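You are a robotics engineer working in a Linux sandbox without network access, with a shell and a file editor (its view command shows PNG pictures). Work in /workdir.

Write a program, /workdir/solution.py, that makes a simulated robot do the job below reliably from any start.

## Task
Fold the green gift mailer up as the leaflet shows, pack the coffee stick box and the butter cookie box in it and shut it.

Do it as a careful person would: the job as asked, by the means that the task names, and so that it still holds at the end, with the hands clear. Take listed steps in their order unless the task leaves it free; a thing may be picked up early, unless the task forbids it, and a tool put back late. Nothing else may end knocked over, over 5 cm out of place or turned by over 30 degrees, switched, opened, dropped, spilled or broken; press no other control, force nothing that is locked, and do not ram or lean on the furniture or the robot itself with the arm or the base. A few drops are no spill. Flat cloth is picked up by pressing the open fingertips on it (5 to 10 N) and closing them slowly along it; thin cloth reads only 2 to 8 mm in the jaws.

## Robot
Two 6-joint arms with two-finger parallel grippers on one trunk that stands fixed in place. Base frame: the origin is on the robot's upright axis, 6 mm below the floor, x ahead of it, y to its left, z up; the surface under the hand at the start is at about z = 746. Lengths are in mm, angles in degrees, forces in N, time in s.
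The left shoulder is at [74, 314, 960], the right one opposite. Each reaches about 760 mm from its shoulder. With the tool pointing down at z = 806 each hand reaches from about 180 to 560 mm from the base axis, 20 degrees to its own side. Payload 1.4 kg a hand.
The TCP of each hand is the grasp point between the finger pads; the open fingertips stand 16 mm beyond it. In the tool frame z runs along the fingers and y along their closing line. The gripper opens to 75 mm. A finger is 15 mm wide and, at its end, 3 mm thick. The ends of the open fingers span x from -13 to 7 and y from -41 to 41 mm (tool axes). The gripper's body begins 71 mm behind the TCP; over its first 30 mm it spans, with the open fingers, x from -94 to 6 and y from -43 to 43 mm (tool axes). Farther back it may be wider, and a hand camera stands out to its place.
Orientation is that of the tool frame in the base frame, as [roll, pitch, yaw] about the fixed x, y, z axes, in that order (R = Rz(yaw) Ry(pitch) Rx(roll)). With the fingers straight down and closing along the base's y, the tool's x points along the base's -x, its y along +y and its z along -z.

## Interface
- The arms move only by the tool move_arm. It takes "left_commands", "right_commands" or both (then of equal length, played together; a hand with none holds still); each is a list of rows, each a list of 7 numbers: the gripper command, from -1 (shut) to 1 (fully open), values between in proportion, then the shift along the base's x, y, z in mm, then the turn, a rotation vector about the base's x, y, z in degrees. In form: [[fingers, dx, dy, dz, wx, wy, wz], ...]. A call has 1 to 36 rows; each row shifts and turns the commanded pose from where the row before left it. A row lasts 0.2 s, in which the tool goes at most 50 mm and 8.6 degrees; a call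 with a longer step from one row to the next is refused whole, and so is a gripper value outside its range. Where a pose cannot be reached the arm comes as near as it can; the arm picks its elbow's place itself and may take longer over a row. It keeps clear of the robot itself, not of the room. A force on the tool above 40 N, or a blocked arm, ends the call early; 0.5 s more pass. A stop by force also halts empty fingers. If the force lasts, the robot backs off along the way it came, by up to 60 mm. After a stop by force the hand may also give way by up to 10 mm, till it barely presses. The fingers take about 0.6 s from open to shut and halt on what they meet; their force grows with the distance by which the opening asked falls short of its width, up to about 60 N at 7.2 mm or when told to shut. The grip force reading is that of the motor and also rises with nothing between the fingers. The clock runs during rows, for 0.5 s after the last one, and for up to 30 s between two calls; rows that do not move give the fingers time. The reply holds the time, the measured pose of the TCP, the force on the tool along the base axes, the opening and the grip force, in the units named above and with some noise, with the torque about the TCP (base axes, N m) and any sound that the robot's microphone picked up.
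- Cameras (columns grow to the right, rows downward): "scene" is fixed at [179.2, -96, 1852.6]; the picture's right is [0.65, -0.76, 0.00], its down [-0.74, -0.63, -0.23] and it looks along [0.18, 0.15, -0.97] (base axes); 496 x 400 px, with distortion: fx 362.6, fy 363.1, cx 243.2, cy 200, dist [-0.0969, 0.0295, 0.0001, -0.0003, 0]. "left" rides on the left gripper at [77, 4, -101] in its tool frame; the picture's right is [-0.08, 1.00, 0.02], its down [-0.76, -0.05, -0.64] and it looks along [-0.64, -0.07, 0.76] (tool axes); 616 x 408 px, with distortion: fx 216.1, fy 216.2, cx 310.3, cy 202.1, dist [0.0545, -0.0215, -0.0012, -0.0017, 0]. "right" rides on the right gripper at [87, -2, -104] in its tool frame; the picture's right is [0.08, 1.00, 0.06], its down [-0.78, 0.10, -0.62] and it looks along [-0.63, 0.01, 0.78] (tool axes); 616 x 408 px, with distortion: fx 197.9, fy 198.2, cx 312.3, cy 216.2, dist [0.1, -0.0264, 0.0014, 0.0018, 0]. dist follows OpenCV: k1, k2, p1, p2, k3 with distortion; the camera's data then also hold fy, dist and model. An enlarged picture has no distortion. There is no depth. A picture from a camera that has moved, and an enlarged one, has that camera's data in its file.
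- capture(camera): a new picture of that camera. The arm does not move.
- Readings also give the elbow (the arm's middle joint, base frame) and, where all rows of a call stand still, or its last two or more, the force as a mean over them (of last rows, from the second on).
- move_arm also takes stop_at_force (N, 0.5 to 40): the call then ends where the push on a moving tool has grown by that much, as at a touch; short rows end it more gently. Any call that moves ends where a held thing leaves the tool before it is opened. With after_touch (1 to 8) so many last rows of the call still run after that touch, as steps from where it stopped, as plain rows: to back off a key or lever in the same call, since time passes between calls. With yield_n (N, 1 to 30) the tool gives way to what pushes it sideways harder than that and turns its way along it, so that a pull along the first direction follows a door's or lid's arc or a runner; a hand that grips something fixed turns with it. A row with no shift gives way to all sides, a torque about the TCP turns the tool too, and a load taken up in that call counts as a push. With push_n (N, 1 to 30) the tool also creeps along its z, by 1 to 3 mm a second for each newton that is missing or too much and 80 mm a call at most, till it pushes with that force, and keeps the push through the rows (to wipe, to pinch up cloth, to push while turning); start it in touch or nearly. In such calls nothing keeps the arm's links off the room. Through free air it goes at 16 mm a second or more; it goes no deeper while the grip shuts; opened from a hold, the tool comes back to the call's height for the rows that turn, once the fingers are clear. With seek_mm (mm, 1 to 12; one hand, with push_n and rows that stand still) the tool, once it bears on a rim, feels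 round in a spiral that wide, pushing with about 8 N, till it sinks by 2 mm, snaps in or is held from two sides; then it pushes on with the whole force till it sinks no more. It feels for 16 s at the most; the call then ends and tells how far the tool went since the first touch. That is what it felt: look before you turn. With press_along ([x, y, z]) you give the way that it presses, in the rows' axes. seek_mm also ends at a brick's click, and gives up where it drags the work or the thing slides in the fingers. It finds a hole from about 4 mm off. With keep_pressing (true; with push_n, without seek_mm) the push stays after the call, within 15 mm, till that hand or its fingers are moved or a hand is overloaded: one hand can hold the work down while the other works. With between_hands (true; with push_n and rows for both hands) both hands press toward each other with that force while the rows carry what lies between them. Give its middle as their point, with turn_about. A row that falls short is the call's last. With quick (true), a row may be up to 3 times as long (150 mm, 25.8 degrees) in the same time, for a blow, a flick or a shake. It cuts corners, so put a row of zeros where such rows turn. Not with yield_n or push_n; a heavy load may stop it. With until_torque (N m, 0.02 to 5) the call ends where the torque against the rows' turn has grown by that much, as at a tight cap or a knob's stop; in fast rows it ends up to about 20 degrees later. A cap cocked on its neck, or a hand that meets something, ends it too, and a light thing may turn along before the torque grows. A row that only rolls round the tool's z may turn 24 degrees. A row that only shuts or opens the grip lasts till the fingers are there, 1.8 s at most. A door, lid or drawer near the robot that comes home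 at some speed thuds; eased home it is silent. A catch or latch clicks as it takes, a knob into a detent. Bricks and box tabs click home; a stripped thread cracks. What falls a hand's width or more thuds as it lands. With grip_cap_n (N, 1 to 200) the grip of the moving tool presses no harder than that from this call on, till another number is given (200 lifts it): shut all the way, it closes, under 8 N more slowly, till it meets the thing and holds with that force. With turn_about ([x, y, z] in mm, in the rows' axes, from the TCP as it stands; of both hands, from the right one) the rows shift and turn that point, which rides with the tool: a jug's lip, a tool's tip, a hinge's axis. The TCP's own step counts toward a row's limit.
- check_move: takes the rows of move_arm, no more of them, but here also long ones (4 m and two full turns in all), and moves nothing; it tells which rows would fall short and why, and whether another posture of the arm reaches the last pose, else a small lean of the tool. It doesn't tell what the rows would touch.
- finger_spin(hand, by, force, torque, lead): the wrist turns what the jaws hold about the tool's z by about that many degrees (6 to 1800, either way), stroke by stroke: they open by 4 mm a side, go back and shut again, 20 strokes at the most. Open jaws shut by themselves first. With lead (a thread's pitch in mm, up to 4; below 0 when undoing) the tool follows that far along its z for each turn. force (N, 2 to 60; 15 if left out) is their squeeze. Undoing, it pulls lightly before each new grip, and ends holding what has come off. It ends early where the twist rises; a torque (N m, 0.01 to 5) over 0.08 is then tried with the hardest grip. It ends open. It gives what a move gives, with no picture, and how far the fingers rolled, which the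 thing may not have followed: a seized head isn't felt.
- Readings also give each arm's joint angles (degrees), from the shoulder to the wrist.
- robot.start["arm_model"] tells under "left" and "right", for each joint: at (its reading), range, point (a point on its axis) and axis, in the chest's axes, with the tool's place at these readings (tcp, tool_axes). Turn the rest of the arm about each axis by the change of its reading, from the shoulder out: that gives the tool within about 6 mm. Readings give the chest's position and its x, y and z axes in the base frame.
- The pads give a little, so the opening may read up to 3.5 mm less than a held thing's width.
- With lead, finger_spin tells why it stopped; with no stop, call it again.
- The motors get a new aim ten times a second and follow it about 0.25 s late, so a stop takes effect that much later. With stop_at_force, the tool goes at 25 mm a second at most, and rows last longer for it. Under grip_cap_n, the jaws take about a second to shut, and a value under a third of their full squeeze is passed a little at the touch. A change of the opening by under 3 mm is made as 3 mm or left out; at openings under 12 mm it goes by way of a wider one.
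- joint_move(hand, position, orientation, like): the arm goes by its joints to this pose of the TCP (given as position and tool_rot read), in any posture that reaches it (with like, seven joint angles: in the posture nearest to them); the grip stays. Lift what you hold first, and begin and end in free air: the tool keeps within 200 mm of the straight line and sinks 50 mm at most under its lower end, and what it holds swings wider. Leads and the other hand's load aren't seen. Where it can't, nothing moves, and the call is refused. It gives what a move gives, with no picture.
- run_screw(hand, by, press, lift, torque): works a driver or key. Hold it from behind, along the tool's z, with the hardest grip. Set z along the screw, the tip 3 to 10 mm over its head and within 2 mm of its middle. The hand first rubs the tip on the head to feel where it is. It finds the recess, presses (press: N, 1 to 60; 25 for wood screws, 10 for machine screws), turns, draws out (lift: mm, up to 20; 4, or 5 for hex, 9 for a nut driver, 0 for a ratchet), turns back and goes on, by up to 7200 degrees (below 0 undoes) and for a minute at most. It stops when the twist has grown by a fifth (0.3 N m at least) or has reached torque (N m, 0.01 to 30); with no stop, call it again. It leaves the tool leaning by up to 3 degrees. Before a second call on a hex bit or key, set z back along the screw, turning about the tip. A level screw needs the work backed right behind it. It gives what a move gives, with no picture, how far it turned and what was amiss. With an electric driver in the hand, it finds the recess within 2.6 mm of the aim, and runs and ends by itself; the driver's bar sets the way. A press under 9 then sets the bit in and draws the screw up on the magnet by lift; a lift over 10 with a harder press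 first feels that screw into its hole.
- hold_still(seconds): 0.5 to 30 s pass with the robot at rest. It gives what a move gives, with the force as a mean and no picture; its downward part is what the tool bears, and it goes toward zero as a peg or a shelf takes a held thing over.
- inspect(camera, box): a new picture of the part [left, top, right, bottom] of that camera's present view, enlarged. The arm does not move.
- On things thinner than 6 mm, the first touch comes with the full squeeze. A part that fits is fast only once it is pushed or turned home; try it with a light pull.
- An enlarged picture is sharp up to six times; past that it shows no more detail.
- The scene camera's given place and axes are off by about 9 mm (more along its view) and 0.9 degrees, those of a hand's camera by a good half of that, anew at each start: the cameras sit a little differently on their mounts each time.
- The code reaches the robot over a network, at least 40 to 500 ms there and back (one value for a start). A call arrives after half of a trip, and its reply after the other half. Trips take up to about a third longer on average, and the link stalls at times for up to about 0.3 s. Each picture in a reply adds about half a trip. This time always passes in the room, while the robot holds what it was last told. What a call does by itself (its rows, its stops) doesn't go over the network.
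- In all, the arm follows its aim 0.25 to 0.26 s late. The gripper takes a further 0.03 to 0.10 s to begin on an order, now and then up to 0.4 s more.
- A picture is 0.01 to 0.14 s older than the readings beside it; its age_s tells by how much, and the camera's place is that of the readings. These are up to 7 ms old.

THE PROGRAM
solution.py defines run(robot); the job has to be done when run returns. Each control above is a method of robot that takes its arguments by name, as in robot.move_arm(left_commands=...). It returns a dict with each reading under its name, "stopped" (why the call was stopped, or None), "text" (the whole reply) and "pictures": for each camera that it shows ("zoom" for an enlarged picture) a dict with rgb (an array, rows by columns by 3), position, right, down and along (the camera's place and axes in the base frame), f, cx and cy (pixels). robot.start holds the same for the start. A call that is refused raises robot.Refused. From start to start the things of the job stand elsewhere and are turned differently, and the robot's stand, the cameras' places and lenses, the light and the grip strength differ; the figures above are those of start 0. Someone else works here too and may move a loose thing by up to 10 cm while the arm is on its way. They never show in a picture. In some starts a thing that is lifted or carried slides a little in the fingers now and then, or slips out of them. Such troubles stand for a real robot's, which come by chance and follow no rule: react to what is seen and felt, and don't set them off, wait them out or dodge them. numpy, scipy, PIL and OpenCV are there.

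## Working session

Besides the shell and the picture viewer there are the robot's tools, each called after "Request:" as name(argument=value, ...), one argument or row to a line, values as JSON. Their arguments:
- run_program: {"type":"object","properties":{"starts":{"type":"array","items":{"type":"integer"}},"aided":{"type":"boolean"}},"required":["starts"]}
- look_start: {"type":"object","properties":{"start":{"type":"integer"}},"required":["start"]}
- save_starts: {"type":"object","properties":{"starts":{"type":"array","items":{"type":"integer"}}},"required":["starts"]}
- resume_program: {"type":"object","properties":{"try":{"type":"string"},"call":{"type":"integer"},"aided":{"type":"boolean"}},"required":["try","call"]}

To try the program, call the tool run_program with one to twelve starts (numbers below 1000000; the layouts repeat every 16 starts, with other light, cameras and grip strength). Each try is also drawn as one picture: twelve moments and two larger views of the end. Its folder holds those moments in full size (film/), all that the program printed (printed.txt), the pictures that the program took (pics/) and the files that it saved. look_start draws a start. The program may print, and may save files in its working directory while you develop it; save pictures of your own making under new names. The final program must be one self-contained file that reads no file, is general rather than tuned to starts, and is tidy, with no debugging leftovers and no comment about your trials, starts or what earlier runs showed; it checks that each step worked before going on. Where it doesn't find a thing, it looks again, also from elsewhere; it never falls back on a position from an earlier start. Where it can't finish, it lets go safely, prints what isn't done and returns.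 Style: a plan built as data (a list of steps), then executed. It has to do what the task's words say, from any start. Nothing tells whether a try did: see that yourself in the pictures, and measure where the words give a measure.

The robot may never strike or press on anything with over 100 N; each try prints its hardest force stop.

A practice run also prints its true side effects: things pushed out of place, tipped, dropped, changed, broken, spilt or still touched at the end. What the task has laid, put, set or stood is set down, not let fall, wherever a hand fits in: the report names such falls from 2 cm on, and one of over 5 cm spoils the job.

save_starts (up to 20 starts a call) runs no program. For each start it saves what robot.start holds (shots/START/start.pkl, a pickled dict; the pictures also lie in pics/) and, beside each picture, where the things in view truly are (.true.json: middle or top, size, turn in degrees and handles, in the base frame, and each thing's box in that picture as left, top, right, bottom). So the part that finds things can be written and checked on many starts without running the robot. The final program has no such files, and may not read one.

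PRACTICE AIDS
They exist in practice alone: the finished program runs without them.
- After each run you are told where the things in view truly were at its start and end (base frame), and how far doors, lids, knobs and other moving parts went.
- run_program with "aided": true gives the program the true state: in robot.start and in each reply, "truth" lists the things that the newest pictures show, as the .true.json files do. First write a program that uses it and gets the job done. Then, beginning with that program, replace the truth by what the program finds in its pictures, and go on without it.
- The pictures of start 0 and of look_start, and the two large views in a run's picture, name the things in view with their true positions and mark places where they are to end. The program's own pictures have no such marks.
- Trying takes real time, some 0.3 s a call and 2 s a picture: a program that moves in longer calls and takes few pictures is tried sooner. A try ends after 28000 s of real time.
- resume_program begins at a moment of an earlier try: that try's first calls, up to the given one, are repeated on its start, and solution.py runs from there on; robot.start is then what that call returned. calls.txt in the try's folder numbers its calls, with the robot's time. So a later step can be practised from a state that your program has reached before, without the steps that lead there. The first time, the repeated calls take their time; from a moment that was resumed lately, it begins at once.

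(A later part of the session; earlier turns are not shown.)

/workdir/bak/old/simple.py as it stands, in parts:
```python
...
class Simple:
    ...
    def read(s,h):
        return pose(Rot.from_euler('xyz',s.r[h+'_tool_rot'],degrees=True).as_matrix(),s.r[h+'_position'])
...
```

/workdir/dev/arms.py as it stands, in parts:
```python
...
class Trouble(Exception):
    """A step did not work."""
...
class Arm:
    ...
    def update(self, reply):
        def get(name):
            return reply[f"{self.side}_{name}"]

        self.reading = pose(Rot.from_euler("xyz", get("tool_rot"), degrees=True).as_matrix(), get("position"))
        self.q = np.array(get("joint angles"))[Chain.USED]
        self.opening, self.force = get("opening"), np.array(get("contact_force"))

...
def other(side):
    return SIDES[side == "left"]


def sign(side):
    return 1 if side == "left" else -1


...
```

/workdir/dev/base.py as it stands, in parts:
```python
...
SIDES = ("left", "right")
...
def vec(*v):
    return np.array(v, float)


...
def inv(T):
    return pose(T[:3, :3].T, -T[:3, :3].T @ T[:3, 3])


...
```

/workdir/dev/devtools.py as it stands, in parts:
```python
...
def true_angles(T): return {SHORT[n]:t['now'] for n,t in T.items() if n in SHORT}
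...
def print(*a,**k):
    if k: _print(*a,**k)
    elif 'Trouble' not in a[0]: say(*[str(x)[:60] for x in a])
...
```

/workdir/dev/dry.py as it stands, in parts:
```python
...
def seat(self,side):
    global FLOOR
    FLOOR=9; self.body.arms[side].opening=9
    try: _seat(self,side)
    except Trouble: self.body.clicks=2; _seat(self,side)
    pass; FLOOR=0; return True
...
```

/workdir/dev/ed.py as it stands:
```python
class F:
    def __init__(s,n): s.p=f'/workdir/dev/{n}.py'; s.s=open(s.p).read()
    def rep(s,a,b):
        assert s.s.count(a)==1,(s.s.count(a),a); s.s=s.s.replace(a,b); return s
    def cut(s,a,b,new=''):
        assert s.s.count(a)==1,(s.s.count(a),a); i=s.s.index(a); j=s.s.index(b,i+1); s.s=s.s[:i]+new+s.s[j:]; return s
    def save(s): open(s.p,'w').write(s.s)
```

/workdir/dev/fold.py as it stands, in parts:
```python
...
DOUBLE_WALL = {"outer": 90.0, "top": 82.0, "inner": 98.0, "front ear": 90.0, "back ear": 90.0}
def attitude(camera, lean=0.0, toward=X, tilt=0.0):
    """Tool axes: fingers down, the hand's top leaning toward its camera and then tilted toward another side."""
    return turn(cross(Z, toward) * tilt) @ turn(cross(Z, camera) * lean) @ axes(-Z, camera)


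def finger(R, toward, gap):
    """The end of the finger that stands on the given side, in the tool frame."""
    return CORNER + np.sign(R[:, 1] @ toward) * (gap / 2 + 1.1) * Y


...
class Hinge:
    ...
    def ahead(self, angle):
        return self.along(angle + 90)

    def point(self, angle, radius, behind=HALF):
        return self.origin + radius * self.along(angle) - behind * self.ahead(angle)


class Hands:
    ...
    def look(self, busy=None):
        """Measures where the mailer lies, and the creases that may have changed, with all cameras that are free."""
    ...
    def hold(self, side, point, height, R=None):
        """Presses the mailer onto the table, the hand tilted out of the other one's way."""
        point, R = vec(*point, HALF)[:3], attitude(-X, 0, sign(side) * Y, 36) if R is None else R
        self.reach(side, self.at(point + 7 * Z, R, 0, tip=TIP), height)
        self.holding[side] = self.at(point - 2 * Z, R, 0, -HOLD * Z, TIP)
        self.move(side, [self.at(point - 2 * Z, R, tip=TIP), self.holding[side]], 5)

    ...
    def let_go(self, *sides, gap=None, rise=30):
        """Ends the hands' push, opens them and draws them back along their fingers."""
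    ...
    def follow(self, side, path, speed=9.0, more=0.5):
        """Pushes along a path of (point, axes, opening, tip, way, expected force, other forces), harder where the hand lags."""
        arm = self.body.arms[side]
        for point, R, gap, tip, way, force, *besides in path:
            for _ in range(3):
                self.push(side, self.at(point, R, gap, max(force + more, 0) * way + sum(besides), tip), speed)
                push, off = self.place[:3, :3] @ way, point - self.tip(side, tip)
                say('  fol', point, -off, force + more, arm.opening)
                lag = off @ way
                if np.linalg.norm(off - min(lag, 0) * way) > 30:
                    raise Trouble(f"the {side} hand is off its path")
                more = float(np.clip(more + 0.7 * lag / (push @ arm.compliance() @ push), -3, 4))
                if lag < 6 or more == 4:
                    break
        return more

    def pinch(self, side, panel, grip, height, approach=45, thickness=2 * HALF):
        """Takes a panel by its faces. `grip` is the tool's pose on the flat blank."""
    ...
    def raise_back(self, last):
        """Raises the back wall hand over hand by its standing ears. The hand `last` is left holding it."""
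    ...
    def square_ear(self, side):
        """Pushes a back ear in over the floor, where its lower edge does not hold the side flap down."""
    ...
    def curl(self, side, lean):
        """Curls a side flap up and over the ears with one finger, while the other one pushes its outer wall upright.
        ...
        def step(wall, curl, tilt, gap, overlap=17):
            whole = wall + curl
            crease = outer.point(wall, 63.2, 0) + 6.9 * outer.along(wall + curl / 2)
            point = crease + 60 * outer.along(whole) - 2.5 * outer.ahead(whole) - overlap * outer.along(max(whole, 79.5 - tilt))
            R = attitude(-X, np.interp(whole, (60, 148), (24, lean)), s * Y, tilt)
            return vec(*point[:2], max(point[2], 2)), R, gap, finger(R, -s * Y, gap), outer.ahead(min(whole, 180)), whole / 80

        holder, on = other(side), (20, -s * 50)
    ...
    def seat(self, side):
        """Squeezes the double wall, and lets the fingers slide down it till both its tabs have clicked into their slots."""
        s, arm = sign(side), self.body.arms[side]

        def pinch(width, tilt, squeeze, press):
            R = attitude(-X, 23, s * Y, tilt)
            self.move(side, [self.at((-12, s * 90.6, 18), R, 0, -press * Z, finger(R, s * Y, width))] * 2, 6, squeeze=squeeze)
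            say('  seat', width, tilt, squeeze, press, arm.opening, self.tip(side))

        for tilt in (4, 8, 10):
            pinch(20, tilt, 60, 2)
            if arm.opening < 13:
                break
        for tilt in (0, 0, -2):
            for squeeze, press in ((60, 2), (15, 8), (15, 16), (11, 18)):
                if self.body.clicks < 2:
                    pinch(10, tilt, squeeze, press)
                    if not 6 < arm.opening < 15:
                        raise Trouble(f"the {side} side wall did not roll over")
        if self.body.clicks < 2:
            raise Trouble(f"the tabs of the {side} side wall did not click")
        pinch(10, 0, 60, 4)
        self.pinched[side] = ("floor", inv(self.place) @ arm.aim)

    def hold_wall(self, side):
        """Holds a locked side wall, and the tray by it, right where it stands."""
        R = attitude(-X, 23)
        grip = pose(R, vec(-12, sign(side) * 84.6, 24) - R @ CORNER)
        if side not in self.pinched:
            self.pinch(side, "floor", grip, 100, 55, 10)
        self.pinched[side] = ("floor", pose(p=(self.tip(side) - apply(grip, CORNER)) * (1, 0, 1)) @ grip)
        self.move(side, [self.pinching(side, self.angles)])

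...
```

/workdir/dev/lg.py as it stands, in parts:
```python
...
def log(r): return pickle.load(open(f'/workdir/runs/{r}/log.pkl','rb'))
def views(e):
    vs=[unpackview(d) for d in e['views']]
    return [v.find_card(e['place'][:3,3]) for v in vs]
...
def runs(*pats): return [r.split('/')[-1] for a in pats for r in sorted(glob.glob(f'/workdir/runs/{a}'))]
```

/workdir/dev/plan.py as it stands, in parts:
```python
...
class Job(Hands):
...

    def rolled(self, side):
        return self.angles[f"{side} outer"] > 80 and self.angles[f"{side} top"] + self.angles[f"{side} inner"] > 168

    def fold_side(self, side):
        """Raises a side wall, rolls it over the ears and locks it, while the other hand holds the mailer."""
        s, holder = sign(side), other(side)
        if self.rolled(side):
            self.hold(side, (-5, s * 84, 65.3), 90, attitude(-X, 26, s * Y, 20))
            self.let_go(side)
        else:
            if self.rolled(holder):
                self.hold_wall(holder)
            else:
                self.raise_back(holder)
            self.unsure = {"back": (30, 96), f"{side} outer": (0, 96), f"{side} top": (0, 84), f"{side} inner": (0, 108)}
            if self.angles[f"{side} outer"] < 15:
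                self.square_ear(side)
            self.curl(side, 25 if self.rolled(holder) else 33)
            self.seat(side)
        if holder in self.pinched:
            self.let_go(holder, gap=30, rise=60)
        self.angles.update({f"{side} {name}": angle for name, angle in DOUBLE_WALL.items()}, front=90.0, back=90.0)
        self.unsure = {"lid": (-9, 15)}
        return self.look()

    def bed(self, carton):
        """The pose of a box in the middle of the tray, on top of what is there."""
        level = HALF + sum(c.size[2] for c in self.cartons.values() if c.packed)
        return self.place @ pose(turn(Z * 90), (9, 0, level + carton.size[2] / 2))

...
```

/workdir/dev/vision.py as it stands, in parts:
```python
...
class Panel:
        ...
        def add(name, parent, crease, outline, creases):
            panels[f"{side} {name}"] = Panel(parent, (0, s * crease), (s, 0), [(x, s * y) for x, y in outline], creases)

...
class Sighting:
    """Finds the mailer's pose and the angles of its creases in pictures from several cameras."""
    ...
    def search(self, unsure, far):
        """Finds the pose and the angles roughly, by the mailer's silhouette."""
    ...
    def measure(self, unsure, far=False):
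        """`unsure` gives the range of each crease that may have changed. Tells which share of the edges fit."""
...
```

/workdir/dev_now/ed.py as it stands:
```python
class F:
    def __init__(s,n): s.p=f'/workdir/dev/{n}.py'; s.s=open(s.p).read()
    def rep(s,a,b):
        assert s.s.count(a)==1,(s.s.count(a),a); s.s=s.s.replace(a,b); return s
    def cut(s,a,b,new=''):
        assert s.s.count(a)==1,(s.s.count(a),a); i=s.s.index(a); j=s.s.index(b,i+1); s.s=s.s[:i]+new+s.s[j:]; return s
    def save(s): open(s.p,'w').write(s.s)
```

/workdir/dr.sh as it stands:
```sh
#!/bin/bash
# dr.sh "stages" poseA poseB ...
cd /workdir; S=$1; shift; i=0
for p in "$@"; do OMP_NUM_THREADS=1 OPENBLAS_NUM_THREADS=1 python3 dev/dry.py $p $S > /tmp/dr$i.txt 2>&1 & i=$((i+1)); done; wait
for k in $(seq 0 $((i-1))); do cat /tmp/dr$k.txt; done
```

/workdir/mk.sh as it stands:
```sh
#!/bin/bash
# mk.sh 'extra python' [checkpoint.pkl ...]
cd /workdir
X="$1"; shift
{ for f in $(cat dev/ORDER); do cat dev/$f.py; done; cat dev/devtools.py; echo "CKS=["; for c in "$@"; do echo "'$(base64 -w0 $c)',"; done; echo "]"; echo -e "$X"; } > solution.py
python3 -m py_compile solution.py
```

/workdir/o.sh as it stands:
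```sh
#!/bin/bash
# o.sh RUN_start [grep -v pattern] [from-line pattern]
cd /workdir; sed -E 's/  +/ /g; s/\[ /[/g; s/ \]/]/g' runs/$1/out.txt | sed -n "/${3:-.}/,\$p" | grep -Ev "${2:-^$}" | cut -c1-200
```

```bash
cd /workdir && ./o.sh 056_start75 'xxx' 'squared' | cut -c1-170; cat v.py
```

```text
[578] squared [15.1 89.1 33.]
[587] fol [-18. 203. 11.3] [2.5 2.3 1.2] 0.69 0.0
[589] PEEK rocked moved [2.5 -3.6 10. 1.] tilt 6 Router=6
[592] fol [-18. 195.5 32.6] [0.3 2.8 -0.9] 0.75 0.0
[594] fol [-18. 181.3 55.9] [-0.1 -0.1 2.] 1.29 0.0
[595] fol [-18. 165.4 72.1] [-0.3 -1.7 2.8] 1.3 10.1
[596] fol [-18. 147.3 85.6] [-0.8 -0.2 1.6] 1.09 40.2
[597] fol [-18. 127. 94.4] [-0.7 -0.9 2.7] 1.21 70.4
[598] fol [-18. 105.7 98.1] [-0.9 -0.2 1.3] 1.26 74.2
[599] fol [-18. 84.7 96.8] [-2.2 1.8 -0.1] 1.58 74.2
[600] fol [-18. 65.3 90.8] [-3.8 7.4 -8.4] 2.3 74.2
[601] fol [-18. 58.2 91.3] [-9.7 6.8 -11.1] 1.39 62.1
[602] fol [-18. 51.2 89.6] [-5.6 7.3 -7.2] -0.29 47.5
[603] fol [-18. 47.6 83.2] [-6.2 6.9 -4.4] -0.89 47.7
[604] fol [-18. 44.2 76.5] [-2.7 1.6 1.3] -0.85 47.7
[605] fol [-18. 41.9 68.3] [-0.5 0.2 5.6] -0.5 45.8
[606] fol [-18. 41.3 58.9] [5.7 0.6 10.5] 0.36 43.2
[607] fol [-18. 41.3 58.9] [3.3 -1.6 8.] 1.82 46.4
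[608] fol [-18. 41.3 58.9] [3. -1. 6.7] 2.94 46.7
[609] fol [-18. 43.5 47.3] [9.8 0.2 12.1] 4.08 43.4
[610] fol [-18. 43.5 47.3] [9.3 0.6 9.9] 6.04 43.4
[611] fol [-18. 48.7 36.5] [1.4 -11.4 2.3] 6.81 38.6
[612] fol [-18. 56.7 27.3] [-4.8 -10.4 -2.1] 7.0 31.7
[614] PEEK curled moved [-5.8 -24.4 0. 11.2] tilt 0 Lbe=89 Louter=89 Ltop=82 Linner=84 Rfe=103 Rbe=85
[616] seat 20 4 60 2 9.4 [0.2 79.8 25.3]
[617] seat 10 0 60 2 8.8 [0.5 80. 25.6]
[618] seat 10 0 15 8 9.0 [-2. 79.8 23.7]
[620] seat 10 0 15 16 9.0 [-4. 80.1 22.4]
[621] seat 10 0 11 18 9.3 [-4. 81.1 20.7]
[623] seat 10 0 60 2 8.8 [-0.6 79.4 23.7]
[624] seat 10 0 15 8 9.1 [-1.6 80.5 22.7]
[626] seat 10 0 15 16 9.1 [-3.6 81.1 20.9]
[627] seat 10 0 11 18 9.3 [-4.5 80.6 20.2]
[629] seat 10 -2 60 2 8.6 [-2.1 79.2 23.3]
[630] seat 10 -2 15 8 9.0 [-3.5 79.7 21.9]
[632] seat 10 -2 15 16 9.0 [-5.5 80.1 20.5]
[633] seat 10 -2 11 18 9.1 [-5.7 80.5 19.]
[633] TROUBLE the tabs of the left side wall did not click
[636] PEEK trouble moved [1.7 -4.6 0. 1.3] tilt 0 Lbe=90 Louter=90 Ltop=80 Linner=100
[642] LOOK 0.71 moved [1.5 -5. 1.5] err [-0.1 -0.6 0. 0.2] back 86/87 Louter 89/90 Ltop 54/79 Linner 109/nan
[643] STEP 21 raise and lock the left side wall try 2 time 777.8 real 319
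[644] NOTE stopped in row 10 (left hand): the force on the tool passed its limit at 50 N (the readings are from after the stop); the commanded pose is now the measured on
[644] TROUBLE a move ended early: stopped in row 10 (left hand): the force on the tool passed its limit at 50 N (the readings are from after the stop); the commanded pose
[647] PEEK trouble moved [3.4 1.9 2. 0.5] tilt 2 Lbe=90 Ltop=79 Linner=100 Rbe=73
[647] STOPPED
[647] END real 329
# v.py NCOL WIDTH RUN:n[,n..][:cam] ...  pictures recorded at these calls
exec(open('/workdir/dev/lg.py').read())
ims,L=[],[]
for a in sys.argv[3:]:
    r,ns,*c=a.split(':')
    for e in log(r):
        if str(e['n']) in ns.split(',') or e['tag'] in ns.split(','):
            for k,d in enumerate(e['views']):
                if not c or str(k) in c[0]: ims.append(bright(unpackview(d).rgb)); L.append(f"{r.split('start')[1]} {e['n']} {e['tag']}")
sheet(ims,int(sys.argv[1]),int(sys.argv[2]),labels=L)
```

```bash
cd /workdir && python3 v.py 3 600 056_start75:614,636,642; grep -h "NOTE.*click" runs/056_start75/out.txt; for r in runs/05[23]_start*; do echo -n "${r##*_}: "; grep -E "seat|click|STEP 2[23]" $r/out.txt | sed -E 's/.*NOTE.*click, click.*/CC/; s/.*NOTE.*click.*/C/; s/.*seat ([0-9]+) (-?[0-9]+) ([0-9]+) ([0-9]+) .*/\3:\4/; s/.*STEP.*/|/; s/.*TROUBLE.*/T/' | tr '\n' ' '; echo; done
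```

```text
start49: 60:2 60:2 60:2 15:8 15:16 11:18 60:2 15:8 15:16 CC 11:18 60:4 | 60:2 60:2 60:2 15:8 CC 15:16 60:4 | 
start52: 60:2 60:2 60:2 15:8 CC 15:16 60:4 | 60:2 60:2 60:2 60:2 15:8 15:16 11:18 60:2 15:8 15:16 11:18 60:2 15:8 15:16 11:18 60:2 15:8 15:16 11:18 T | | CC 
start53: 
start56: 
start58: 
start61: 60:2 60:2 60:2 15:8 CC 15:16 60:4 | 60:2 60:2 15:8 CC 15:16 60:4 | 
start62: 60:2 60:2 60:2 15:8 CC 15:16 60:4 | 60:2 60:2 60:2 60:2 15:8 CC 15:16 60:4 | 
start63: 60:2 60:2 60:2 15:8 15:16 11:18 60:2 15:8 15:16 CC 11:18 60:4 | 60:2 60:2 60:2 15:8 CC 15:16 60:4 | 
start67: 60:2 60:2 60:2 15:8 CC 15:16 60:4 | 60:2 60:2 60:2 15:8 CC 15:16 60:4 | 
start73: 60:2 60:2 15:8 15:16 CC 11:18 60:4 | 60:2 60:2 60:2 60:2 15:8 15:16 11:18 60:2 15:8 15:16 CC 11:18 60:4 | 
start76: 60:2 60:2 60:2 15:8 CC 15:16 60:4 | 60:2 60:2 60:2 60:2 15:8 CC 15:16 60:4 | 
start52: 
start53: 60:2 60:2 15:8 CC 15:16 60:4 | 60:2 60:2 60:2 15:8 CC 15:16 60:4 | 
start56: 60:2 60:2 15:8 CC 15:16 60:4 | 60:2 60:2 60:2 15:8 CC 15:16 60:4 | 
start58: 60:2 60:2 60:2 15:8 CC 15:16 60:4 | 60:2 60:2 60:2 15:8 CC 15:16 60:4 | 
start61: 60:2 60:2 15:8 CC 15:16 60:4 | 60:2 60:2 15:8 CC 15:16 60:4 | 
start64: 60:2 60:2 60:2 15:8 15:16 CC 11:18 60:4 | 60:2 60:2 60:2 15:8 15:16 11:18 60:2 15:8 15:16 11:18 60:2 15:8 15:16 11:18 T | CC 60:2 60:4 | 
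start66: 60:2 60:2 15:8 CC 15:16 60:4 | 60:2 60:2 60:2 15:8 15:16 CC 11:18 60:4 | 
start70: 60:2 60:2 60:2 60:2 60:2 60:2 60:2 15:8 15:16 11:18 60:2 15:8 15:16 11:18 60:2 15:8 15:16 11:18 T CC | 60:2 60:2 15:8 15:16 CC 11:18 60:4 | 
start71: 60:2 60:2 15:8 15:16 CC 11:18 60:4 | | | | 
start75: 60:2 60:2 15:8 CC 15:16 60:4 | 60:2 60:2 15:8 CC 15:16 60:4 | 
start81: 60:2 60:2 60:2 15:8 CC 15:16 60:4 | 60:2 60:2 60:2 15:8 15:16 CC 11:18 60:4 | 
```

View /workdir/pics/m.png

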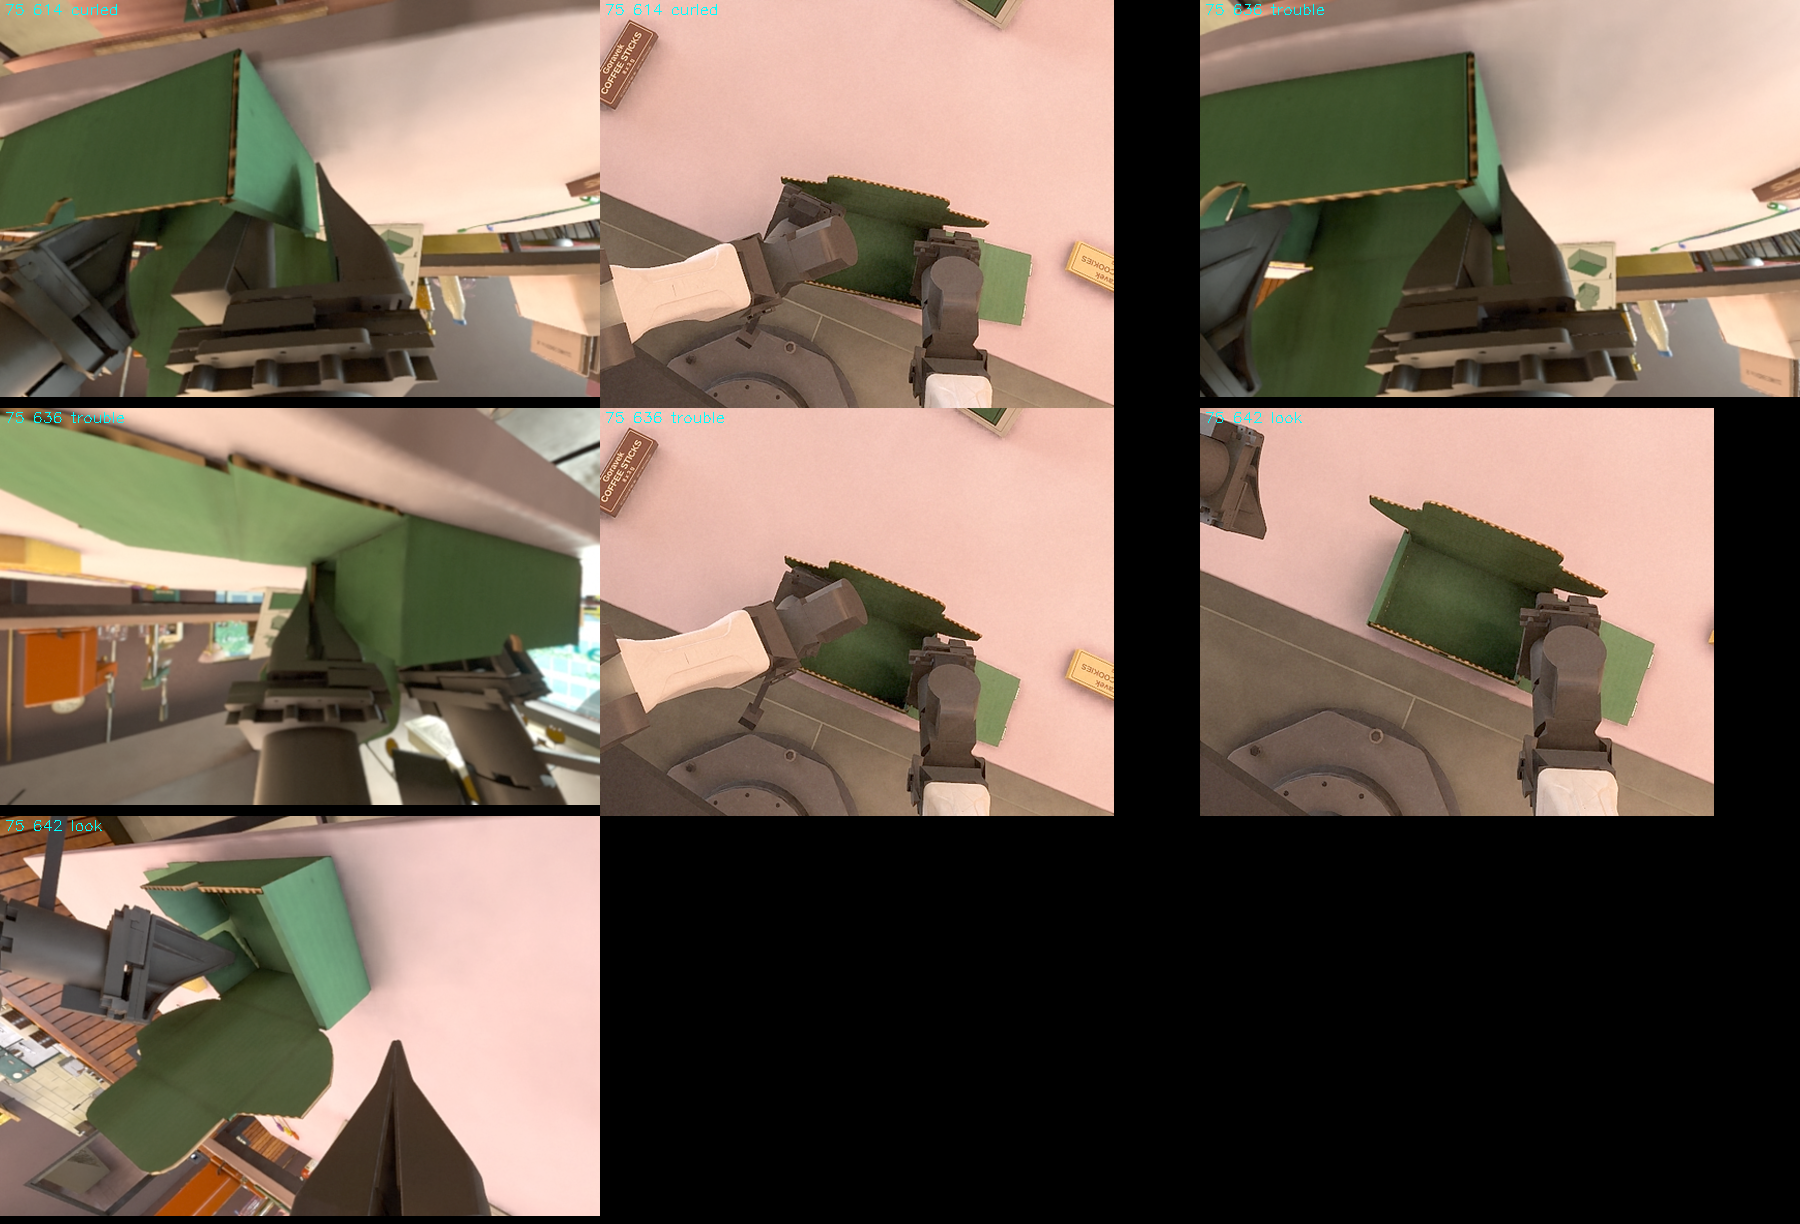

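```bash
cd /workdir && grep -h "outer [0-9-]*/" runs/05[0-6]*/out.txt | sed -E 's/.*( [LR]outer)/\1/' | grep -v "outer -\?[0-9]/" | cut -c1-60; cat > /tmp/h4.py <<'E'
import re,glob,numpy as np
np.set_printoptions(precision=1,suppress=True,linewidth=200)
for sg in (1,-1):
    D={}
    for f in glob.glob('/workdir/runs/05[23]*/out.txt'):
        t=open(f).read()
        for m in re.finditer(r'PEEK rocked(.*?)PEEK (curled|trouble)(.*?)\n',t,re.S):
            if not re.search(r'outer=(89|90)',m[3]): continue
            last={}
            for l in m[1].split('\n'):
                if ' fol' in l:
                    v=[float(x) for x in re.findall(r'-?\d+\.\d*',l)]; last[(v[1],v[2])]=v[3:7]
            K=list(last)
            if K[-1][0]*sg<0: continue
            for i,k in enumerate(K[-12:]): D.setdefault(i,[]).append([*k,*last[k]])
    for i,v in D.items(): print(len(v),np.mean(v,0),np.std(v,0)[2:])
E
python3 /tmp/h4.py
```

```text
 Louter 52/52 Ltop 80/36 Linner 26/70 Rbe 70/82!
 Louter 97/51 Ltop 36/17 Linner 5/1 Rbe 70/97!
 Louter 53/51 Ltop 51/17 Linner -3/1 Rbe 70/97!
 Louter 97/51 Ltop 60/17 Linner 102/1 Rbe 70/97!
 Louter 11/51 Ltop 84/17 Linner 89/1 Rbe 70/97!
 Louter 99/51 Ltop 24/17 Linner -0/1 Rbe 70/97!
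 Louter 12/51 Ltop 10/17 Linner 112/1 Rbe 70/97!
 Louter 51/50 Ltop 58/58 Linner 0/2 Rbe 70/82!
 Louter 50/nan Ltop 53/52 Linner 0/1
 Router 91/90 Rtop 70/75 Rinner 105/104
 Louter 59/13 Ltop 2/17 Linner 2/5 Rbe 70/52!
 Louter 58/13 Ltop 2/17 Linner 1/5 Rbe 70/52!
 Louter 65/nan Ltop 8/53 Linner 8/2 Rfe 91/97! Rbe 70/78!
 Louter 51/nan Ltop 36/47 Linner 13/1 Rfe 86/96! Rbe 70/79!
 Louter 74/nan Ltop 3/53 Linner 3/1 Rfe 91/97! Rbe 70/77!
 Louter 52/nan Ltop 39/49 Linner 9/3
 Louter 87/nan Ltop 1/52 Linner -3/1
 Louter 53/nan Ltop 24/34 Linner 7/0
 Router 93/90 Rtop 53/76 Rinner 99/103
 Louter 83/nan Ltop -2/53 Linner -2/1 Rbe 70/76!
 Louter 51/nan Ltop 24/28 Linner 6/1
 Louter 89/90 Ltop 83/78 Linner 110/nan
 Louter 59/nan Ltop 20/52 Linner 20/1 Rfe 91/98! Rbe 70/77!
 Louter 85/nan Ltop -3/52 Linner -3/1 Rbe 70/76!
 Louter 54/nan Ltop 14/33 Linner 17/0
 Louter 89/90 Ltop 54/79 Linner 109/nan
21 [96.7 96.9 -2.2  0.1 -0.4  1.3] [1.3 1.4 1.6 0.7]
21 [83.8 96.1 -2.3  0.6 -1.2  1.4] [1.6 1.2 1.2 0.6]
21 [71.5 92.8 -2.3  2.4 -2.1  1.3] [1.6 2.5 2.1 0.7]
21 [60.9 91.1 -3.1  1.7 -2.   1.3] [2.9 3.7 4.7 1.1]
21 [53.6 89.8 -3.9 -0.  -1.5  0.9] [2.2 2.8 3.6 1.5]
21 [48.4 84.7 -2.7  0.1  1.4  0.6] [2.1 2.7 3.9 1.8]
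21 [44.5 77.6 -1.6 -0.5  2.5  1.2] [2.4 2.9 3.2 1.9]
21 [41.9 68.6  0.1  0.2  3.6  1.9] [3.5 1.8 3.4 2.2]
21 [41.3 58.9 -0.5 -1.5  3.1  2.7] [3.9 2.6 4.2 2.1]
21 [43.5 47.3 -0.5 -1.4  3.6  3.1] [4.1 3.4 5.  1.9]
21 [48.7 36.5 -1.1 -2.9  4.1  4. ] [2.4 2.3 7.3 1.5]
21 [56.7 27.3 -1.  -2.8  4.3  4.6] [2.3 2.4 9.9 1.2]
17 [-115.7   96.4   -1.3    1.     0.3    1.4] [1.  0.8 2.5 0.3]
17 [-94.6  97.4  -2.    0.3  -1.1   1.3] [1.1 1.1 2.2 0.3]
17 [-74.4  93.6  -0.8  -3.1  -1.1   1.3] [2.2 2.6 2.5 0.6]
17 [-61.5  91.1  -0.4  -4.9  -3.6   1.7] [1.9 2.1 2.3 0.7]
17 [-54.1  89.8  -1.2  -0.7  -2.2   1.4] [2.  4.  3.1 0.9]
17 [-48.5  85.   -0.6  -0.1   1.6   1. ] [1.9 1.7 2.6 1. ]
17 [-44.6  77.8  -0.2  -0.3   2.5   1.5] [1.8 1.3 1.9 1.2]
17 [-41.9  68.7  -0.1  -0.4   2.4   2.1] [1.6 1.5 1.7 1.3]
17 [-41.3  58.9   0.    0.8   1.3   2.7] [1.7 1.9 1.1 1.5]
17 [-43.5  47.3  -0.1   1.8   1.7   3.1] [1.7 1.8 0.6 1.4]
17 [-48.7  36.5  -0.1   3.1   2.6   3.7] [1.7 1.9 1.3 1.4]
17 [-56.7  27.3  -0.9   2.7   0.5   4.5] [2.7 2.  2.6 1.3]
```

```bash
cd /workdir && grep -n "def measure" -A40 dev/vision.py | cut -d- -f2- | head -60
```

```text
382:    def measure(self, unsure, far=False):
        """`unsure` gives the range of each crease that may have changed. Tells which share of the edges fit."""
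        steady = [name for name in PANELS if not set(ancestors(name)) & set(unsure)]
        self.search(unsure, far)
        self.refine((12, 8, 5, 3), names=steady)
        for name, (low, high) in unsure.items():
            self.scan(name, low, high)
        share = self.refine((6, 4, 3, 3), unsure)
        self.angles.update({name: float(np.clip(self.angles[name], low - 3, high + 3)) for name, (low, high) in unsure.items()})
        return share
```

```bash
cd /workdir && grep -n "def scan" -A16 dev/vision.py | cut -d- -f2-; cat > /tmp/h5.py <<'E'
exec(open('/workdir/dev/lg.py').read())
for r in runs('05[0-6]*'):
    if not __import__('os').path.exists(f'runs/{r}/out.txt') or not re.search(r'outer \d\d/',open(f'runs/{r}/out.txt').read()): continue
    seen=set()
    for e in log(r):
        s=[x for x in SIDES if f'{x} outer' in e['unsure']]
        if e['tag']!='look' or not s or e['n'] in seen: continue
        s=s[0]; seen.add(e['n']); u=dict(e['unsure']); u.update({f'{s} outer':(0,54),f'{s} top':(0,60),f'{s} inner':(0,72)})
        A=dict(e['angles']); 
        g=Sighting(views(e),e['place'],A); sh=g.measure(u); T=true_angles(e['truth'])
        print(r,e['n'],round(sh,2),[(round(g.angles[f'{s} {n}']),T.get(f'{s} {n}')) for n in('outer','top','inner')])
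E
python3 /tmp/h5.py
```

```text
341:    def scan(self, name, low, high):
        """Tries all angles of one crease."""
        moved = [n for n in PANELS if name in ancestors(n)]

        def worth(angle):
            angles = {**self.angles, name: angle}
            offset = np.concatenate([edge_matches(view, frames(self.place, angles), 3, moved)[3] for view in self.views])
            return 5 * self.cover(self.place, angles) + np.nansum(np.exp(-(offset / 2.5) ** 2)) - 0.35 * len(offset)

        self.angles[name] = max(spaced(low, high, 3), key=worth)

    def refine(self, reaches, unsure=(), names=PANELS):
        """Fits pose, angles and the cameras' small errors to the edges of the panels named."""
        first, known, count = self.place, vec(*self.angles.values()), len(CREASES)
        spread = np.r_[30, 30, 0.01, 0.01, 0.01, 10, [6 if n in unsure else 0.25 for n in self.angles],
                       np.tile([0.3] * 3 + [0.1] * 3, len(self.views))]
        for reach in reaches:
050_start49 768 0.75 [(52, 51.8), (37, 35.9), (68, 69.8)]
050_start52 637 0.05 [(39, 50.6), (33, 17.1), (0, 1.4)]
050_start52 641 0.04 [(52, 50.6), (43, 17.1), (52, 1.4)]
050_start52 645 0.07 [(-3, 50.6), (63, 17.1), (74, 1.4)]
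050_start62 642 0.71 [(52, 50.5), (48, 58.2), (12, 1.5)]
052_start52 593 0.75 [(50, None), (36, 52.4), (21, 1.4)]
052_start52 717 0.5 [(57, 89.7), (60, 75.3), (72, 103.8)]
052_start56 624 0.23 [(39, 34.2), (-3, 14.4), (-2, -0.1)]
052_start56 627 0.16 [(50, 27.4), (6, 9.9), (3, -0.1)]
052_start56 630 0.17 [(57, 13.0), (2, 16.6), (2, 4.6)]
052_start56 671 0.58 [(2, None), (21, 40.7), (20, 3.6)]
052_start61 606 0.77 [(52, None), (30, 52.9), (25, 1.5)]
053_start53 685 0.84 [(51, None), (49, 46.9), (-1, 1.4)]
053_start56 632 0.73 [(51, None), (40, 52.9), (15, 1.4)]
053_start58 591 0.69 [(50, None), (50, 49.0), (2, 2.9)]
053_start64 609 0.74 [(51, None), (52, 51.9), (0, 1.3)]
053_start64 644 0.68 [(52, None), (36, 33.8), (-3, 0.3)]
053_start64 761 0.56 [(50, 89.7), (61, 75.8), (71, 103.3)]
053_start70 614 0.78 [(51, None), (51, 52.7), (3, 1.4)]
053_start70 659 0.78 [(51, None), (30, 28.3), (0, 1.3)]
053_start70 719 0.64 [(50, 89.7), (57, 78.1), (73, None)]
053_start75 618 0.72 [(52, None), (20, 51.5), (32, 1.4)]
053_start81 605 0.74 [(50, None), (43, 51.9), (11, 1.4)]
053_start81 641 0.75 [(52, None), (34, 33.4), (-1, 0.4)]
056_start75 642 0.58 [(55, 89.7), (59, 79.1), (72, None)]
```

```bash
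cd /workdir && cat > /tmp/e1.py <<'E'
exec(open('/workdir/dev/ed.py').read())
f=F('fold')
f.cut("        for tilt in (0, 0, -2):","    def hold_wall",'''        for squeeze, press in ((60, 2), (15, 8), (15, 16), (11, 18)) * 2:
            pinch(10, 0, squeeze, press)
            if not 6 < arm.opening < 15:
                raise Trouble(f"the {side} side wall did not roll over")
            if self.body.clicks >= 2:
                break
        pinch(10, 0, 60, 4)
        self.pinched[side] = ("floor", inv(self.place) @ arm.aim)

    def press_tabs_home(self, side):
        """Presses on the top of a rolled side wall till both its tabs have clicked."""
        s = sign(side)
        if side in self.pinched:
            self.let_go(side, gap=30, rise=70)
        for x in (-5, -25, 5):
            if self.body.clicks < 2:
                self.hold(side, (x, s * 84, 65.3), 90, attitude(-X, 30, s * Y, 20))
                self.let_go(side)

''')
f.rep("@ push), -3, 4))","@ push), -min(force, 3), 4))")
f.rep('''            return vec(*point[:2], max(point[2], 2)), R, gap, finger(R, -s * Y, gap), outer.ahead(min(whole, 180)), whole / 80
''','''            force = np.interp(whole, (0, 100, 165, 240), (0, 1.2, 1.3, 4))
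            return vec(*point[:2], max(point[2], 2)), R, gap, finger(R, -s * Y, gap), outer.ahead(min(whole, 180)), force
''')
f.save()
f=F('plan')
f.cut("    def rolled(self","    def bed(",'''    def rolled(self, side):
        return self.angles[f"{side} outer"] > 80

    def fold_side(self, side):
        """Raises a side wall, rolls it over the ears and locks it, while the other hand holds the mailer."""
        holder, (outer, top, inner) = other(side), (f"{side} {name}" for name in ("outer", "top", "inner"))
        if not self.rolled(side):
            if self.rolled(holder):
                self.hold_wall(holder)
            else:
                self.raise_back(holder)
            self.unsure = {"back": (30, 96), outer: (0, 54), top: (0, 60), inner: (0, 72)}
            if self.angles[outer] < 15:
                self.square_ear(side)
            self.curl(side, 25 if self.rolled(holder) else 33)
            self.seat(side)
        self.angles.update({f"{side} {name}": angle for name, angle in DOUBLE_WALL.items()}, front=90.0, back=90.0)
        if self.body.clicks < 2:
            self.unsure = {outer: (45, 96), top: (30, 84), inner: (60, 102)}
            self.press_tabs_home(side)
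        if self.body.clicks < 2:
            raise Trouble(f"the tabs of the {side} side wall did not click")
        if holder in self.pinched:
            self.let_go(holder, gap=30, rise=60)
        self.unsure = {"lid": (-9, 15)}
        return self.look()

''')
f.save()
E
python3 /tmp/e1.py; sed -i 's/^    except Trouble: self.body.clicks=2; _seat(self,side)/    except Trouble: pass\n    self.body.clicks=2/' dev/dry.py; ./dr.sh "bp front fe be slide side tray pack wing shut" 392,0,0 362,20,6; ./mk.sh 'MAX_TROUBLE=6'; cp -r dev bak/dev_057
```

```text
(392, 0, 0)
  side: card 0 (l:follow/curl fing-left front ear)
  side: hands 12 (r:follow/curl); card 0 (l:hold_wall/fold_side fing-left front ear)
  tray: card 1 (r:let_go/place_tray fing-right wing)
  pack: card 0 (l:set_down/pack fing-front)
(362, 20, 6)
  fe: base 2 (l:bend/roll_front_ear)
  side: card 0 (l:follow/curl fing-left front ear)
  side: hands 5 (r:follow/curl); card 0 (l:hold_wall/fold_side fing-left front ear)
  tray: card 1 (r:hold_wall/place_tray fing-lid)
  pack: card 0 (l:set_down/pack fing-front)
```

```bash
cd /workdir && grep -n "def grips" -A8 dev/calib.py dev/vision.py | cut -d- -f3-; mv dev dev_now; cp -r bak/dev_053 dev; ./dr.sh "pack all" 392,0,0; rm -r dev; mv dev_now dev;  ./dr.sh "pack all" 392,0,0
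```

```text
dev/calib.py:169:    def grips(self):
        """Poses of the tool, in the box's frame, that take it across its width; the best come first."""
        return [pose(R, (5 - self.size[2] / 2) * Z - R @ CORNER) for lean in (10, 20, 0, 30, 40) for way in (1, -1)
                for R in [attitude(way * X, lean)]]

    def outline_fit(self, views, place):
        """For each of the box's four sides, how well the pictures show an edge there with nothing beyond it (up to 1)."""
        scores, counts = np.zeros(4), np.full(4, 0.5)
        for view in views:
(392, 0, 0)
  pack: card 0 (l:set_down/pack fing-front)
(392, 0, 0)
  pack: joint 12 (l:skirt/pick_up j3); elbow 81 (l:skirt/pick_up); far 217 (l:take/pick_up); base 82 (l:aside/fake_look); table 34 (l:take/pick_up fing); card 0 (l:set_down/pack fing-front); hands inf (l:pack); cmd inf (l:pack)
  pack: joint 25 (r:skirt/pack j5); elbow 88 (r:reach/set_down); far 217 (r:take/pick_up); base 82 (r:aside/fake_look); table 34 (r:take/pick_up fing); card 10 (r:set_down/pack wrist-tuck); hands inf (r:pack); cmd inf (r:pack)
```

Request:
run_program(
  starts=[83,84,85,86,87,88,89,91,92,94,95,96],
  aided=true,
)

```text
start 83: the program ran to its end; ended at 1189 s after 932 calls; force stops 0; side effects: none; picture: runs/057_start83/film.png
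truly, at the start (base frame, mm): green gift mailer middle [380.0, 197.0, 740.0], turned -83.0 degrees; coffee stick box middle [462.0, 466.0, 748.0], turned -170.0 degrees; green gift mailer inside top [384.0, 197.0, 741.0], turned -83.0 degrees; butter cookie box middle [526.0, -121.0, 748.0], turned 44.0 degrees; green gift mailer left inner wall middle [358.0, 384.0, 740.0], turned to 0.0 degrees (shut 90.0, open 0.0); green gift mailer left wall top middle [362.0, 350.0, 740.0], turned to 0.0 degrees (shut 90.0, open 0.0); green gift mailer left outer wall middle [366.0, 316.0, 740.0], turned to -0.0 degrees (shut 90.0, open 0.0); green gift mailer left back ear middle [451.0, 314.0, 740.0], turned to 0.0 degrees (shut 90.0, open 0.0); green gift mailer left front ear middle [284.0, 295.0, 740.0], turned to -0.0 degrees (shut 90.0, open 0.0); green gift mailer left lid wing middle [537.0, 316.0, 740.0], turned to 0.0 degrees (shut 90.0, open 0.0); green gift mailer back wall middle [465.0, 207.0, 740.0], turned to -0.0 degrees (shut 90.0, open 0.0); green gift mailer front wall middle [295.0, 187.0, 740.0], turned to 0.0 degrees (shut 90.0, open 0.0); green gift mailer lid middle [548.0, 217.0, 740.0], turned to -0.0 degrees (shut 90.0, open 0.0); green station plug middle [522.0, 623.0, 744.0], turned 148.0 degrees; green gift mailer right outer wall middle [394.0, 77.0, 740.0], turned to -0.0 degrees (shut 90.0, open 0.0); yellow station plug middle [611.0, -332.0, 744.0], turned 97.0 degrees
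truly, at the end (base frame, mm): green gift mailer middle [395.0, 3.0, 740.0], turned -93.0 degrees; blue station plug middle [489.0, 665.0, 744.0], turned -83.0 degrees; green station plug middle [522.0, 623.0, 744.0], turned 148.0 degrees; purple station plug middle [615.0, -367.0, 744.0], turned 97.0 degrees; yellow station plug middle [611.0, -332.0, 744.0], turned 97.0 degrees; green gift mailer left wall top middle [399.0, 88.0, 803.0], turned to 80.3 degrees (shut 90.0, open 0.0); green gift mailer right wall top middle [391.0, -82.0, 803.0], turned to 81.1 degrees (shut 90.0, open 0.0); red station plug middle [607.0, -297.0, 744.0], turned 97.0 degrees; green gift mailer left outer wall middle [399.0, 92.0, 772.0], turned to 89.6 degrees (shut 90.0, open 0.0)
truly, parts that move: green gift mailer left inner wall turns from 90 (shut) to 0 (open) degrees: 0 at the start, 0 to 109.5 on the way, 98.9 at the end; green gift mailer left wall top turns from 90 (shut) to 0 (open) degrees: 0 at the start, -0.1 to 99.2 on the way, 80.3 at the end; green gift mailer left outer wall turns from 90 (shut) to 0 (open) degrees: -0 at the start, -0 to 90.4 on the way, 89.6 at the end; green gift mailer left back ear turns from 90 (shut) to 0 (open) degrees: 0 at the start, 0 to 152.7 on the way, 89.5 at the end; green gift mailer left front ear turns from 90 (shut) to 0 (open) degrees: -0 at the start, -71.3 to 156.3 on the way, 89.5 at the end; green gift mailer left lid wing turns from 90 (shut) to 0 (open) degrees: 0 at the start, 0 to 166.2 on the way, 93.6 at the end; green gift mailer back wall turns from 90 (shut) to 0 (open) degrees: -0 at the start, -0 to 91.2 on the way, 91 at the end; green gift mailer front wall turns from 90 (shut) to 0 (open) degrees: 0 at the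 start, 0 to 158.5 on the way, 89.4 at the end

start 84: the program ran to its end; ended at 1079 s after 837 calls; force stops 0; side effects: none; picture: runs/057_start84/film.png
truly, at the start (base frame, mm): green gift mailer middle [328.0, 38.0, 740.0], turned -90.0 degrees; coffee stick box middle [492.0, 309.0, 748.0], turned 90.0 degrees; green gift mailer inside top [332.0, 38.0, 742.0], turned -90.0 degrees; butter cookie box middle [367.0, -337.0, 748.0], turned 21.0 degrees; green gift mailer right inner wall middle [329.0, -151.0, 740.0], turned to 0.0 degrees (shut 90.0, open 0.0); green gift mailer right wall top middle [329.0, -117.0, 740.0], turned to 0.0 degrees (shut 90.0, open 0.0); green gift mailer right outer wall middle [329.0, -82.0, 740.0], turned to -0.0 degrees (shut 90.0, open 0.0); green gift mailer right back ear middle [413.0, -70.0, 740.0], turned to 0.0 degrees (shut 90.0, open 0.0); green gift mailer left outer wall middle [328.0, 158.0, 740.0], turned to -0.0 degrees (shut 90.0, open 0.0); green gift mailer left front ear middle [244.0, 147.0, 740.0], turned to -0.0 degrees (shut 90.0, open 0.0); green gift mailer left wall top middle [328.0, 193.0, 740.0], turned to 0.0 degrees (shut 90.0, open 0.0); green gift mailer right front ear middle [244.0, -71.0, 740.0], turned to -0.0 degrees (shut 90.0, open 0.0); green gift mailer front wall middle [243.0, 38.0, 740.0], turned to 0.0 degrees (shut 90.0, open 0.0); green gift mailer left back ear middle [412.0, 147.0, 740.0], turned to 0.0 degrees (shut 90.0, open 0.0); green gift mailer left inner wall middle [328.0, 227.0, 740.0], turned to 0.0 degrees (shut 90.0, open 0.0); green gift mailer right lid wing middle [498.0, -62.0, 740.0], turned to 0.0 degrees (shut 90.0, open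 0.0)
truly, at the end (base frame, mm): green gift mailer middle [388.0, -2.0, 740.0], turned -88.0 degrees; yellow station plug middle [384.0, -510.0, 744.0], turned 80.0 degrees; red station plug middle [390.0, -476.0, 744.0], turned 80.0 degrees; purple station plug middle [378.0, -545.0, 744.0], turned 80.0 degrees; green station plug middle [553.0, 442.0, 745.0], turned -99.0 degrees; blue station plug middle [586.0, 533.0, 744.0], turned -156.0 degrees; green gift mailer right wall top middle [391.0, -87.0, 804.0], turned to 80.3 degrees (shut 90.0, open 0.0); green gift mailer right outer wall middle [391.0, -90.0, 772.0], turned to 89.6 degrees (shut 90.0, open 0.0); green gift mailer right inner wall middle [391.0, -83.0, 774.0], turned to 98.9 degrees (shut 90.0, open 0.0); green gift mailer right lid wing middle [392.0, -77.0, 778.0], turned to 95.1 degrees (shut 90.0, open 0.0); green gift mailer left wall top middle [385.0, 83.0, 804.0], turned to 80.9 degrees (shut 90.0, open 0.0)
truly, parts that move: green gift mailer right inner wall turns from 90 (shut) to 0 (open) degrees: 0 at the start, 0 to 106.6 on the way, 98.9 at the end; green gift mailer right wall top turns from 90 (shut) to 0 (open) degrees: 0 at the start, -0.1 to 99.2 on the way, 80.3 at the end; green gift mailer right outer wall turns from 90 (shut) to 0 (open) degrees: -0 at the start, -0 to 90.4 on the way, 89.6 at the end; green gift mailer right back ear turns from 90 (shut) to 0 (open) degrees: 0 at the start, 0 to 155.9 on the way, 89.5 at the end; green gift mailer left outer wall turns from 90 (shut) to 0 (open) degrees: -0 at the start, -0 to 90.4 on the way, 89.6 at the end; green gift mailer left front ear turns from 90 (shut) to 0 (open) degrees: -0 at the start, -71.3 to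 155.7 on the way, 89.5 at the end; green gift mailer left wall top turns from 90 (shut) to 0 (open) degrees: 0 at the start, -0.1 to 99.4 on the way, 80.9 at the end; green gift mailer right front ear turns from 90 (shut) to 0 (open) degrees: -0 at the start, -71.3 to 157.9 on the way, 89.6 at the end

start 85: the program ran to its end; ended at 935 s after 767 calls; force stops 0; side effects: gift mailer right side is still touched; gift mailer right inner is still touched; gift mailer left side is still touched; gift mailer left inner is still touched; picture: runs/057_start85/film.png
truly, at the start (base frame, mm): green gift mailer middle [351.0, 111.0, 746.0], turned -69.0 degrees; coffee stick box middle [424.0, 396.0, 754.0], turned 29.0 degrees; green gift mailer inside top [355.0, 113.0, 748.0], turned -69.0 degrees; butter cookie box middle [546.0, -198.0, 754.0], turned 129.0 degrees; green station plug middle [421.0, 545.0, 751.0], turned -82.0 degrees; blue station plug middle [409.0, 594.0, 750.0], turned -107.0 degrees; green gift mailer left inner wall middle [282.0, 288.0, 746.0], turned to 0.0 degrees (shut 90.0, open 0.0); green gift mailer left wall top middle [295.0, 256.0, 746.0], turned to 0.0 degrees (shut 90.0, open 0.0); red station plug middle [622.0, -346.0, 750.0], turned 103.0 degrees; yellow station plug middle [630.0, -380.0, 750.0], turned 103.0 degrees; green gift mailer left outer wall middle [307.0, 223.0, 746.0], turned to -0.0 degrees (shut 90.0, open 0.0); purple station plug middle [639.0, -414.0, 750.0], turned 103.0 degrees; green gift mailer left back ear middle [390.0, 243.0, 746.0], turned to 0.0 degrees (shut 90.0, open 0.0); green gift mailer left front ear middle [233.0, 182.0, 746.0], turned to -0.0 degrees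 (shut 90.0, open 0.0); green gift mailer right inner wall middle [420.0, -65.0, 746.0], turned to 0.0 degrees (shut 90.0, open 0.0); green gift mailer right front ear middle [312.0, -21.0, 746.0], turned to -0.0 degrees (shut 90.0, open 0.0)
truly, at the end (base frame, mm): green gift mailer middle [376.0, -15.0, 746.0], turned -85.0 degrees; coffee stick box middle [424.0, 396.0, 754.0], turned 29.0 degrees; butter cookie box middle [430.0, -347.0, 754.0], turned -179.0 degrees; green gift mailer left front ear middle [339.0, 67.0, 776.0], turned to 89.8 degrees (shut 90.0, open 0.0); green gift mailer left inner wall middle [369.0, 67.0, 779.0], turned to 99.6 degrees (shut 90.0, open 0.0); green gift mailer left outer wall middle [368.0, 73.0, 778.0], turned to 90.3 degrees (shut 90.0, open 0.0); green gift mailer right inner wall middle [382.0, -78.0, 783.0], turned to 46.0 degrees (shut 90.0, open 0.0); green gift mailer right wall top middle [384.0, -99.0, 809.0], turned to 99.1 degrees (shut 90.0, open 0.0); green gift mailer right front ear middle [354.0, -102.0, 776.0], turned to 90.0 degrees (shut 90.0, open 0.0); green gift mailer right outer wall middle [384.0, -102.0, 778.0], turned to 90.4 degrees (shut 90.0, open 0.0); green gift mailer left wall top middle [369.0, 69.0, 810.0], turned to 80.8 degrees (shut 90.0, open 0.0); green gift mailer front wall middle [323.0, -19.0, 777.0], turned to 90.4 degrees (shut 90.0, open 0.0); green gift mailer right lid wing middle [441.0, -109.0, 862.0], turned to 0.4 degrees (shut 90.0, open 0.0); green gift mailer back wall middle [431.0, -10.0, 778.0], turned to 88.6 degrees (shut 90.0, open 0.0); green gift mailer left lid wing middle [423.0, 90.0, 862.0], turned to 0.2 degrees (shut 90.0, open 0.0); green gift mailer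 lid middle [432.0, -10.0, 862.0], turned to 0.2 degrees (shut 90.0, open 0.0)
truly, parts that move: green gift mailer left inner wall turns from 90 (shut) to 0 (open) degrees: 0 at the start, 0 to 109.8 on the way, 99.6 at the end; green gift mailer left wall top turns from 90 (shut) to 0 (open) degrees: 0 at the start, -0.1 to 99.1 on the way, 80.8 at the end; green gift mailer left outer wall turns from 90 (shut) to 0 (open) degrees: -0 at the start, -0 to 90.4 on the way, 90.3 at the end; green gift mailer left back ear turns from 90 (shut) to 0 (open) degrees: 0 at the start, 0 to 156.8 on the way, 89.8 at the end; green gift mailer left front ear turns from 90 (shut) to 0 (open) degrees: -0 at the start, -66.4 to 156.9 on the way, 89.8 at the end; green gift mailer right inner wall turns from 90 (shut) to 0 (open) degrees: 0 at the start, 0 to 46 on the way, 46 at the end; green gift mailer right front ear turns from 90 (shut) to 0 (open) degrees: -0 at the start, -66.4 to 157.4 on the way, 90 at the end; green gift mailer left lid wing turns from 90 (shut) to 0 (open) degrees: 0 at the start, 0 to 0.2 on the way, 0.2 at the end

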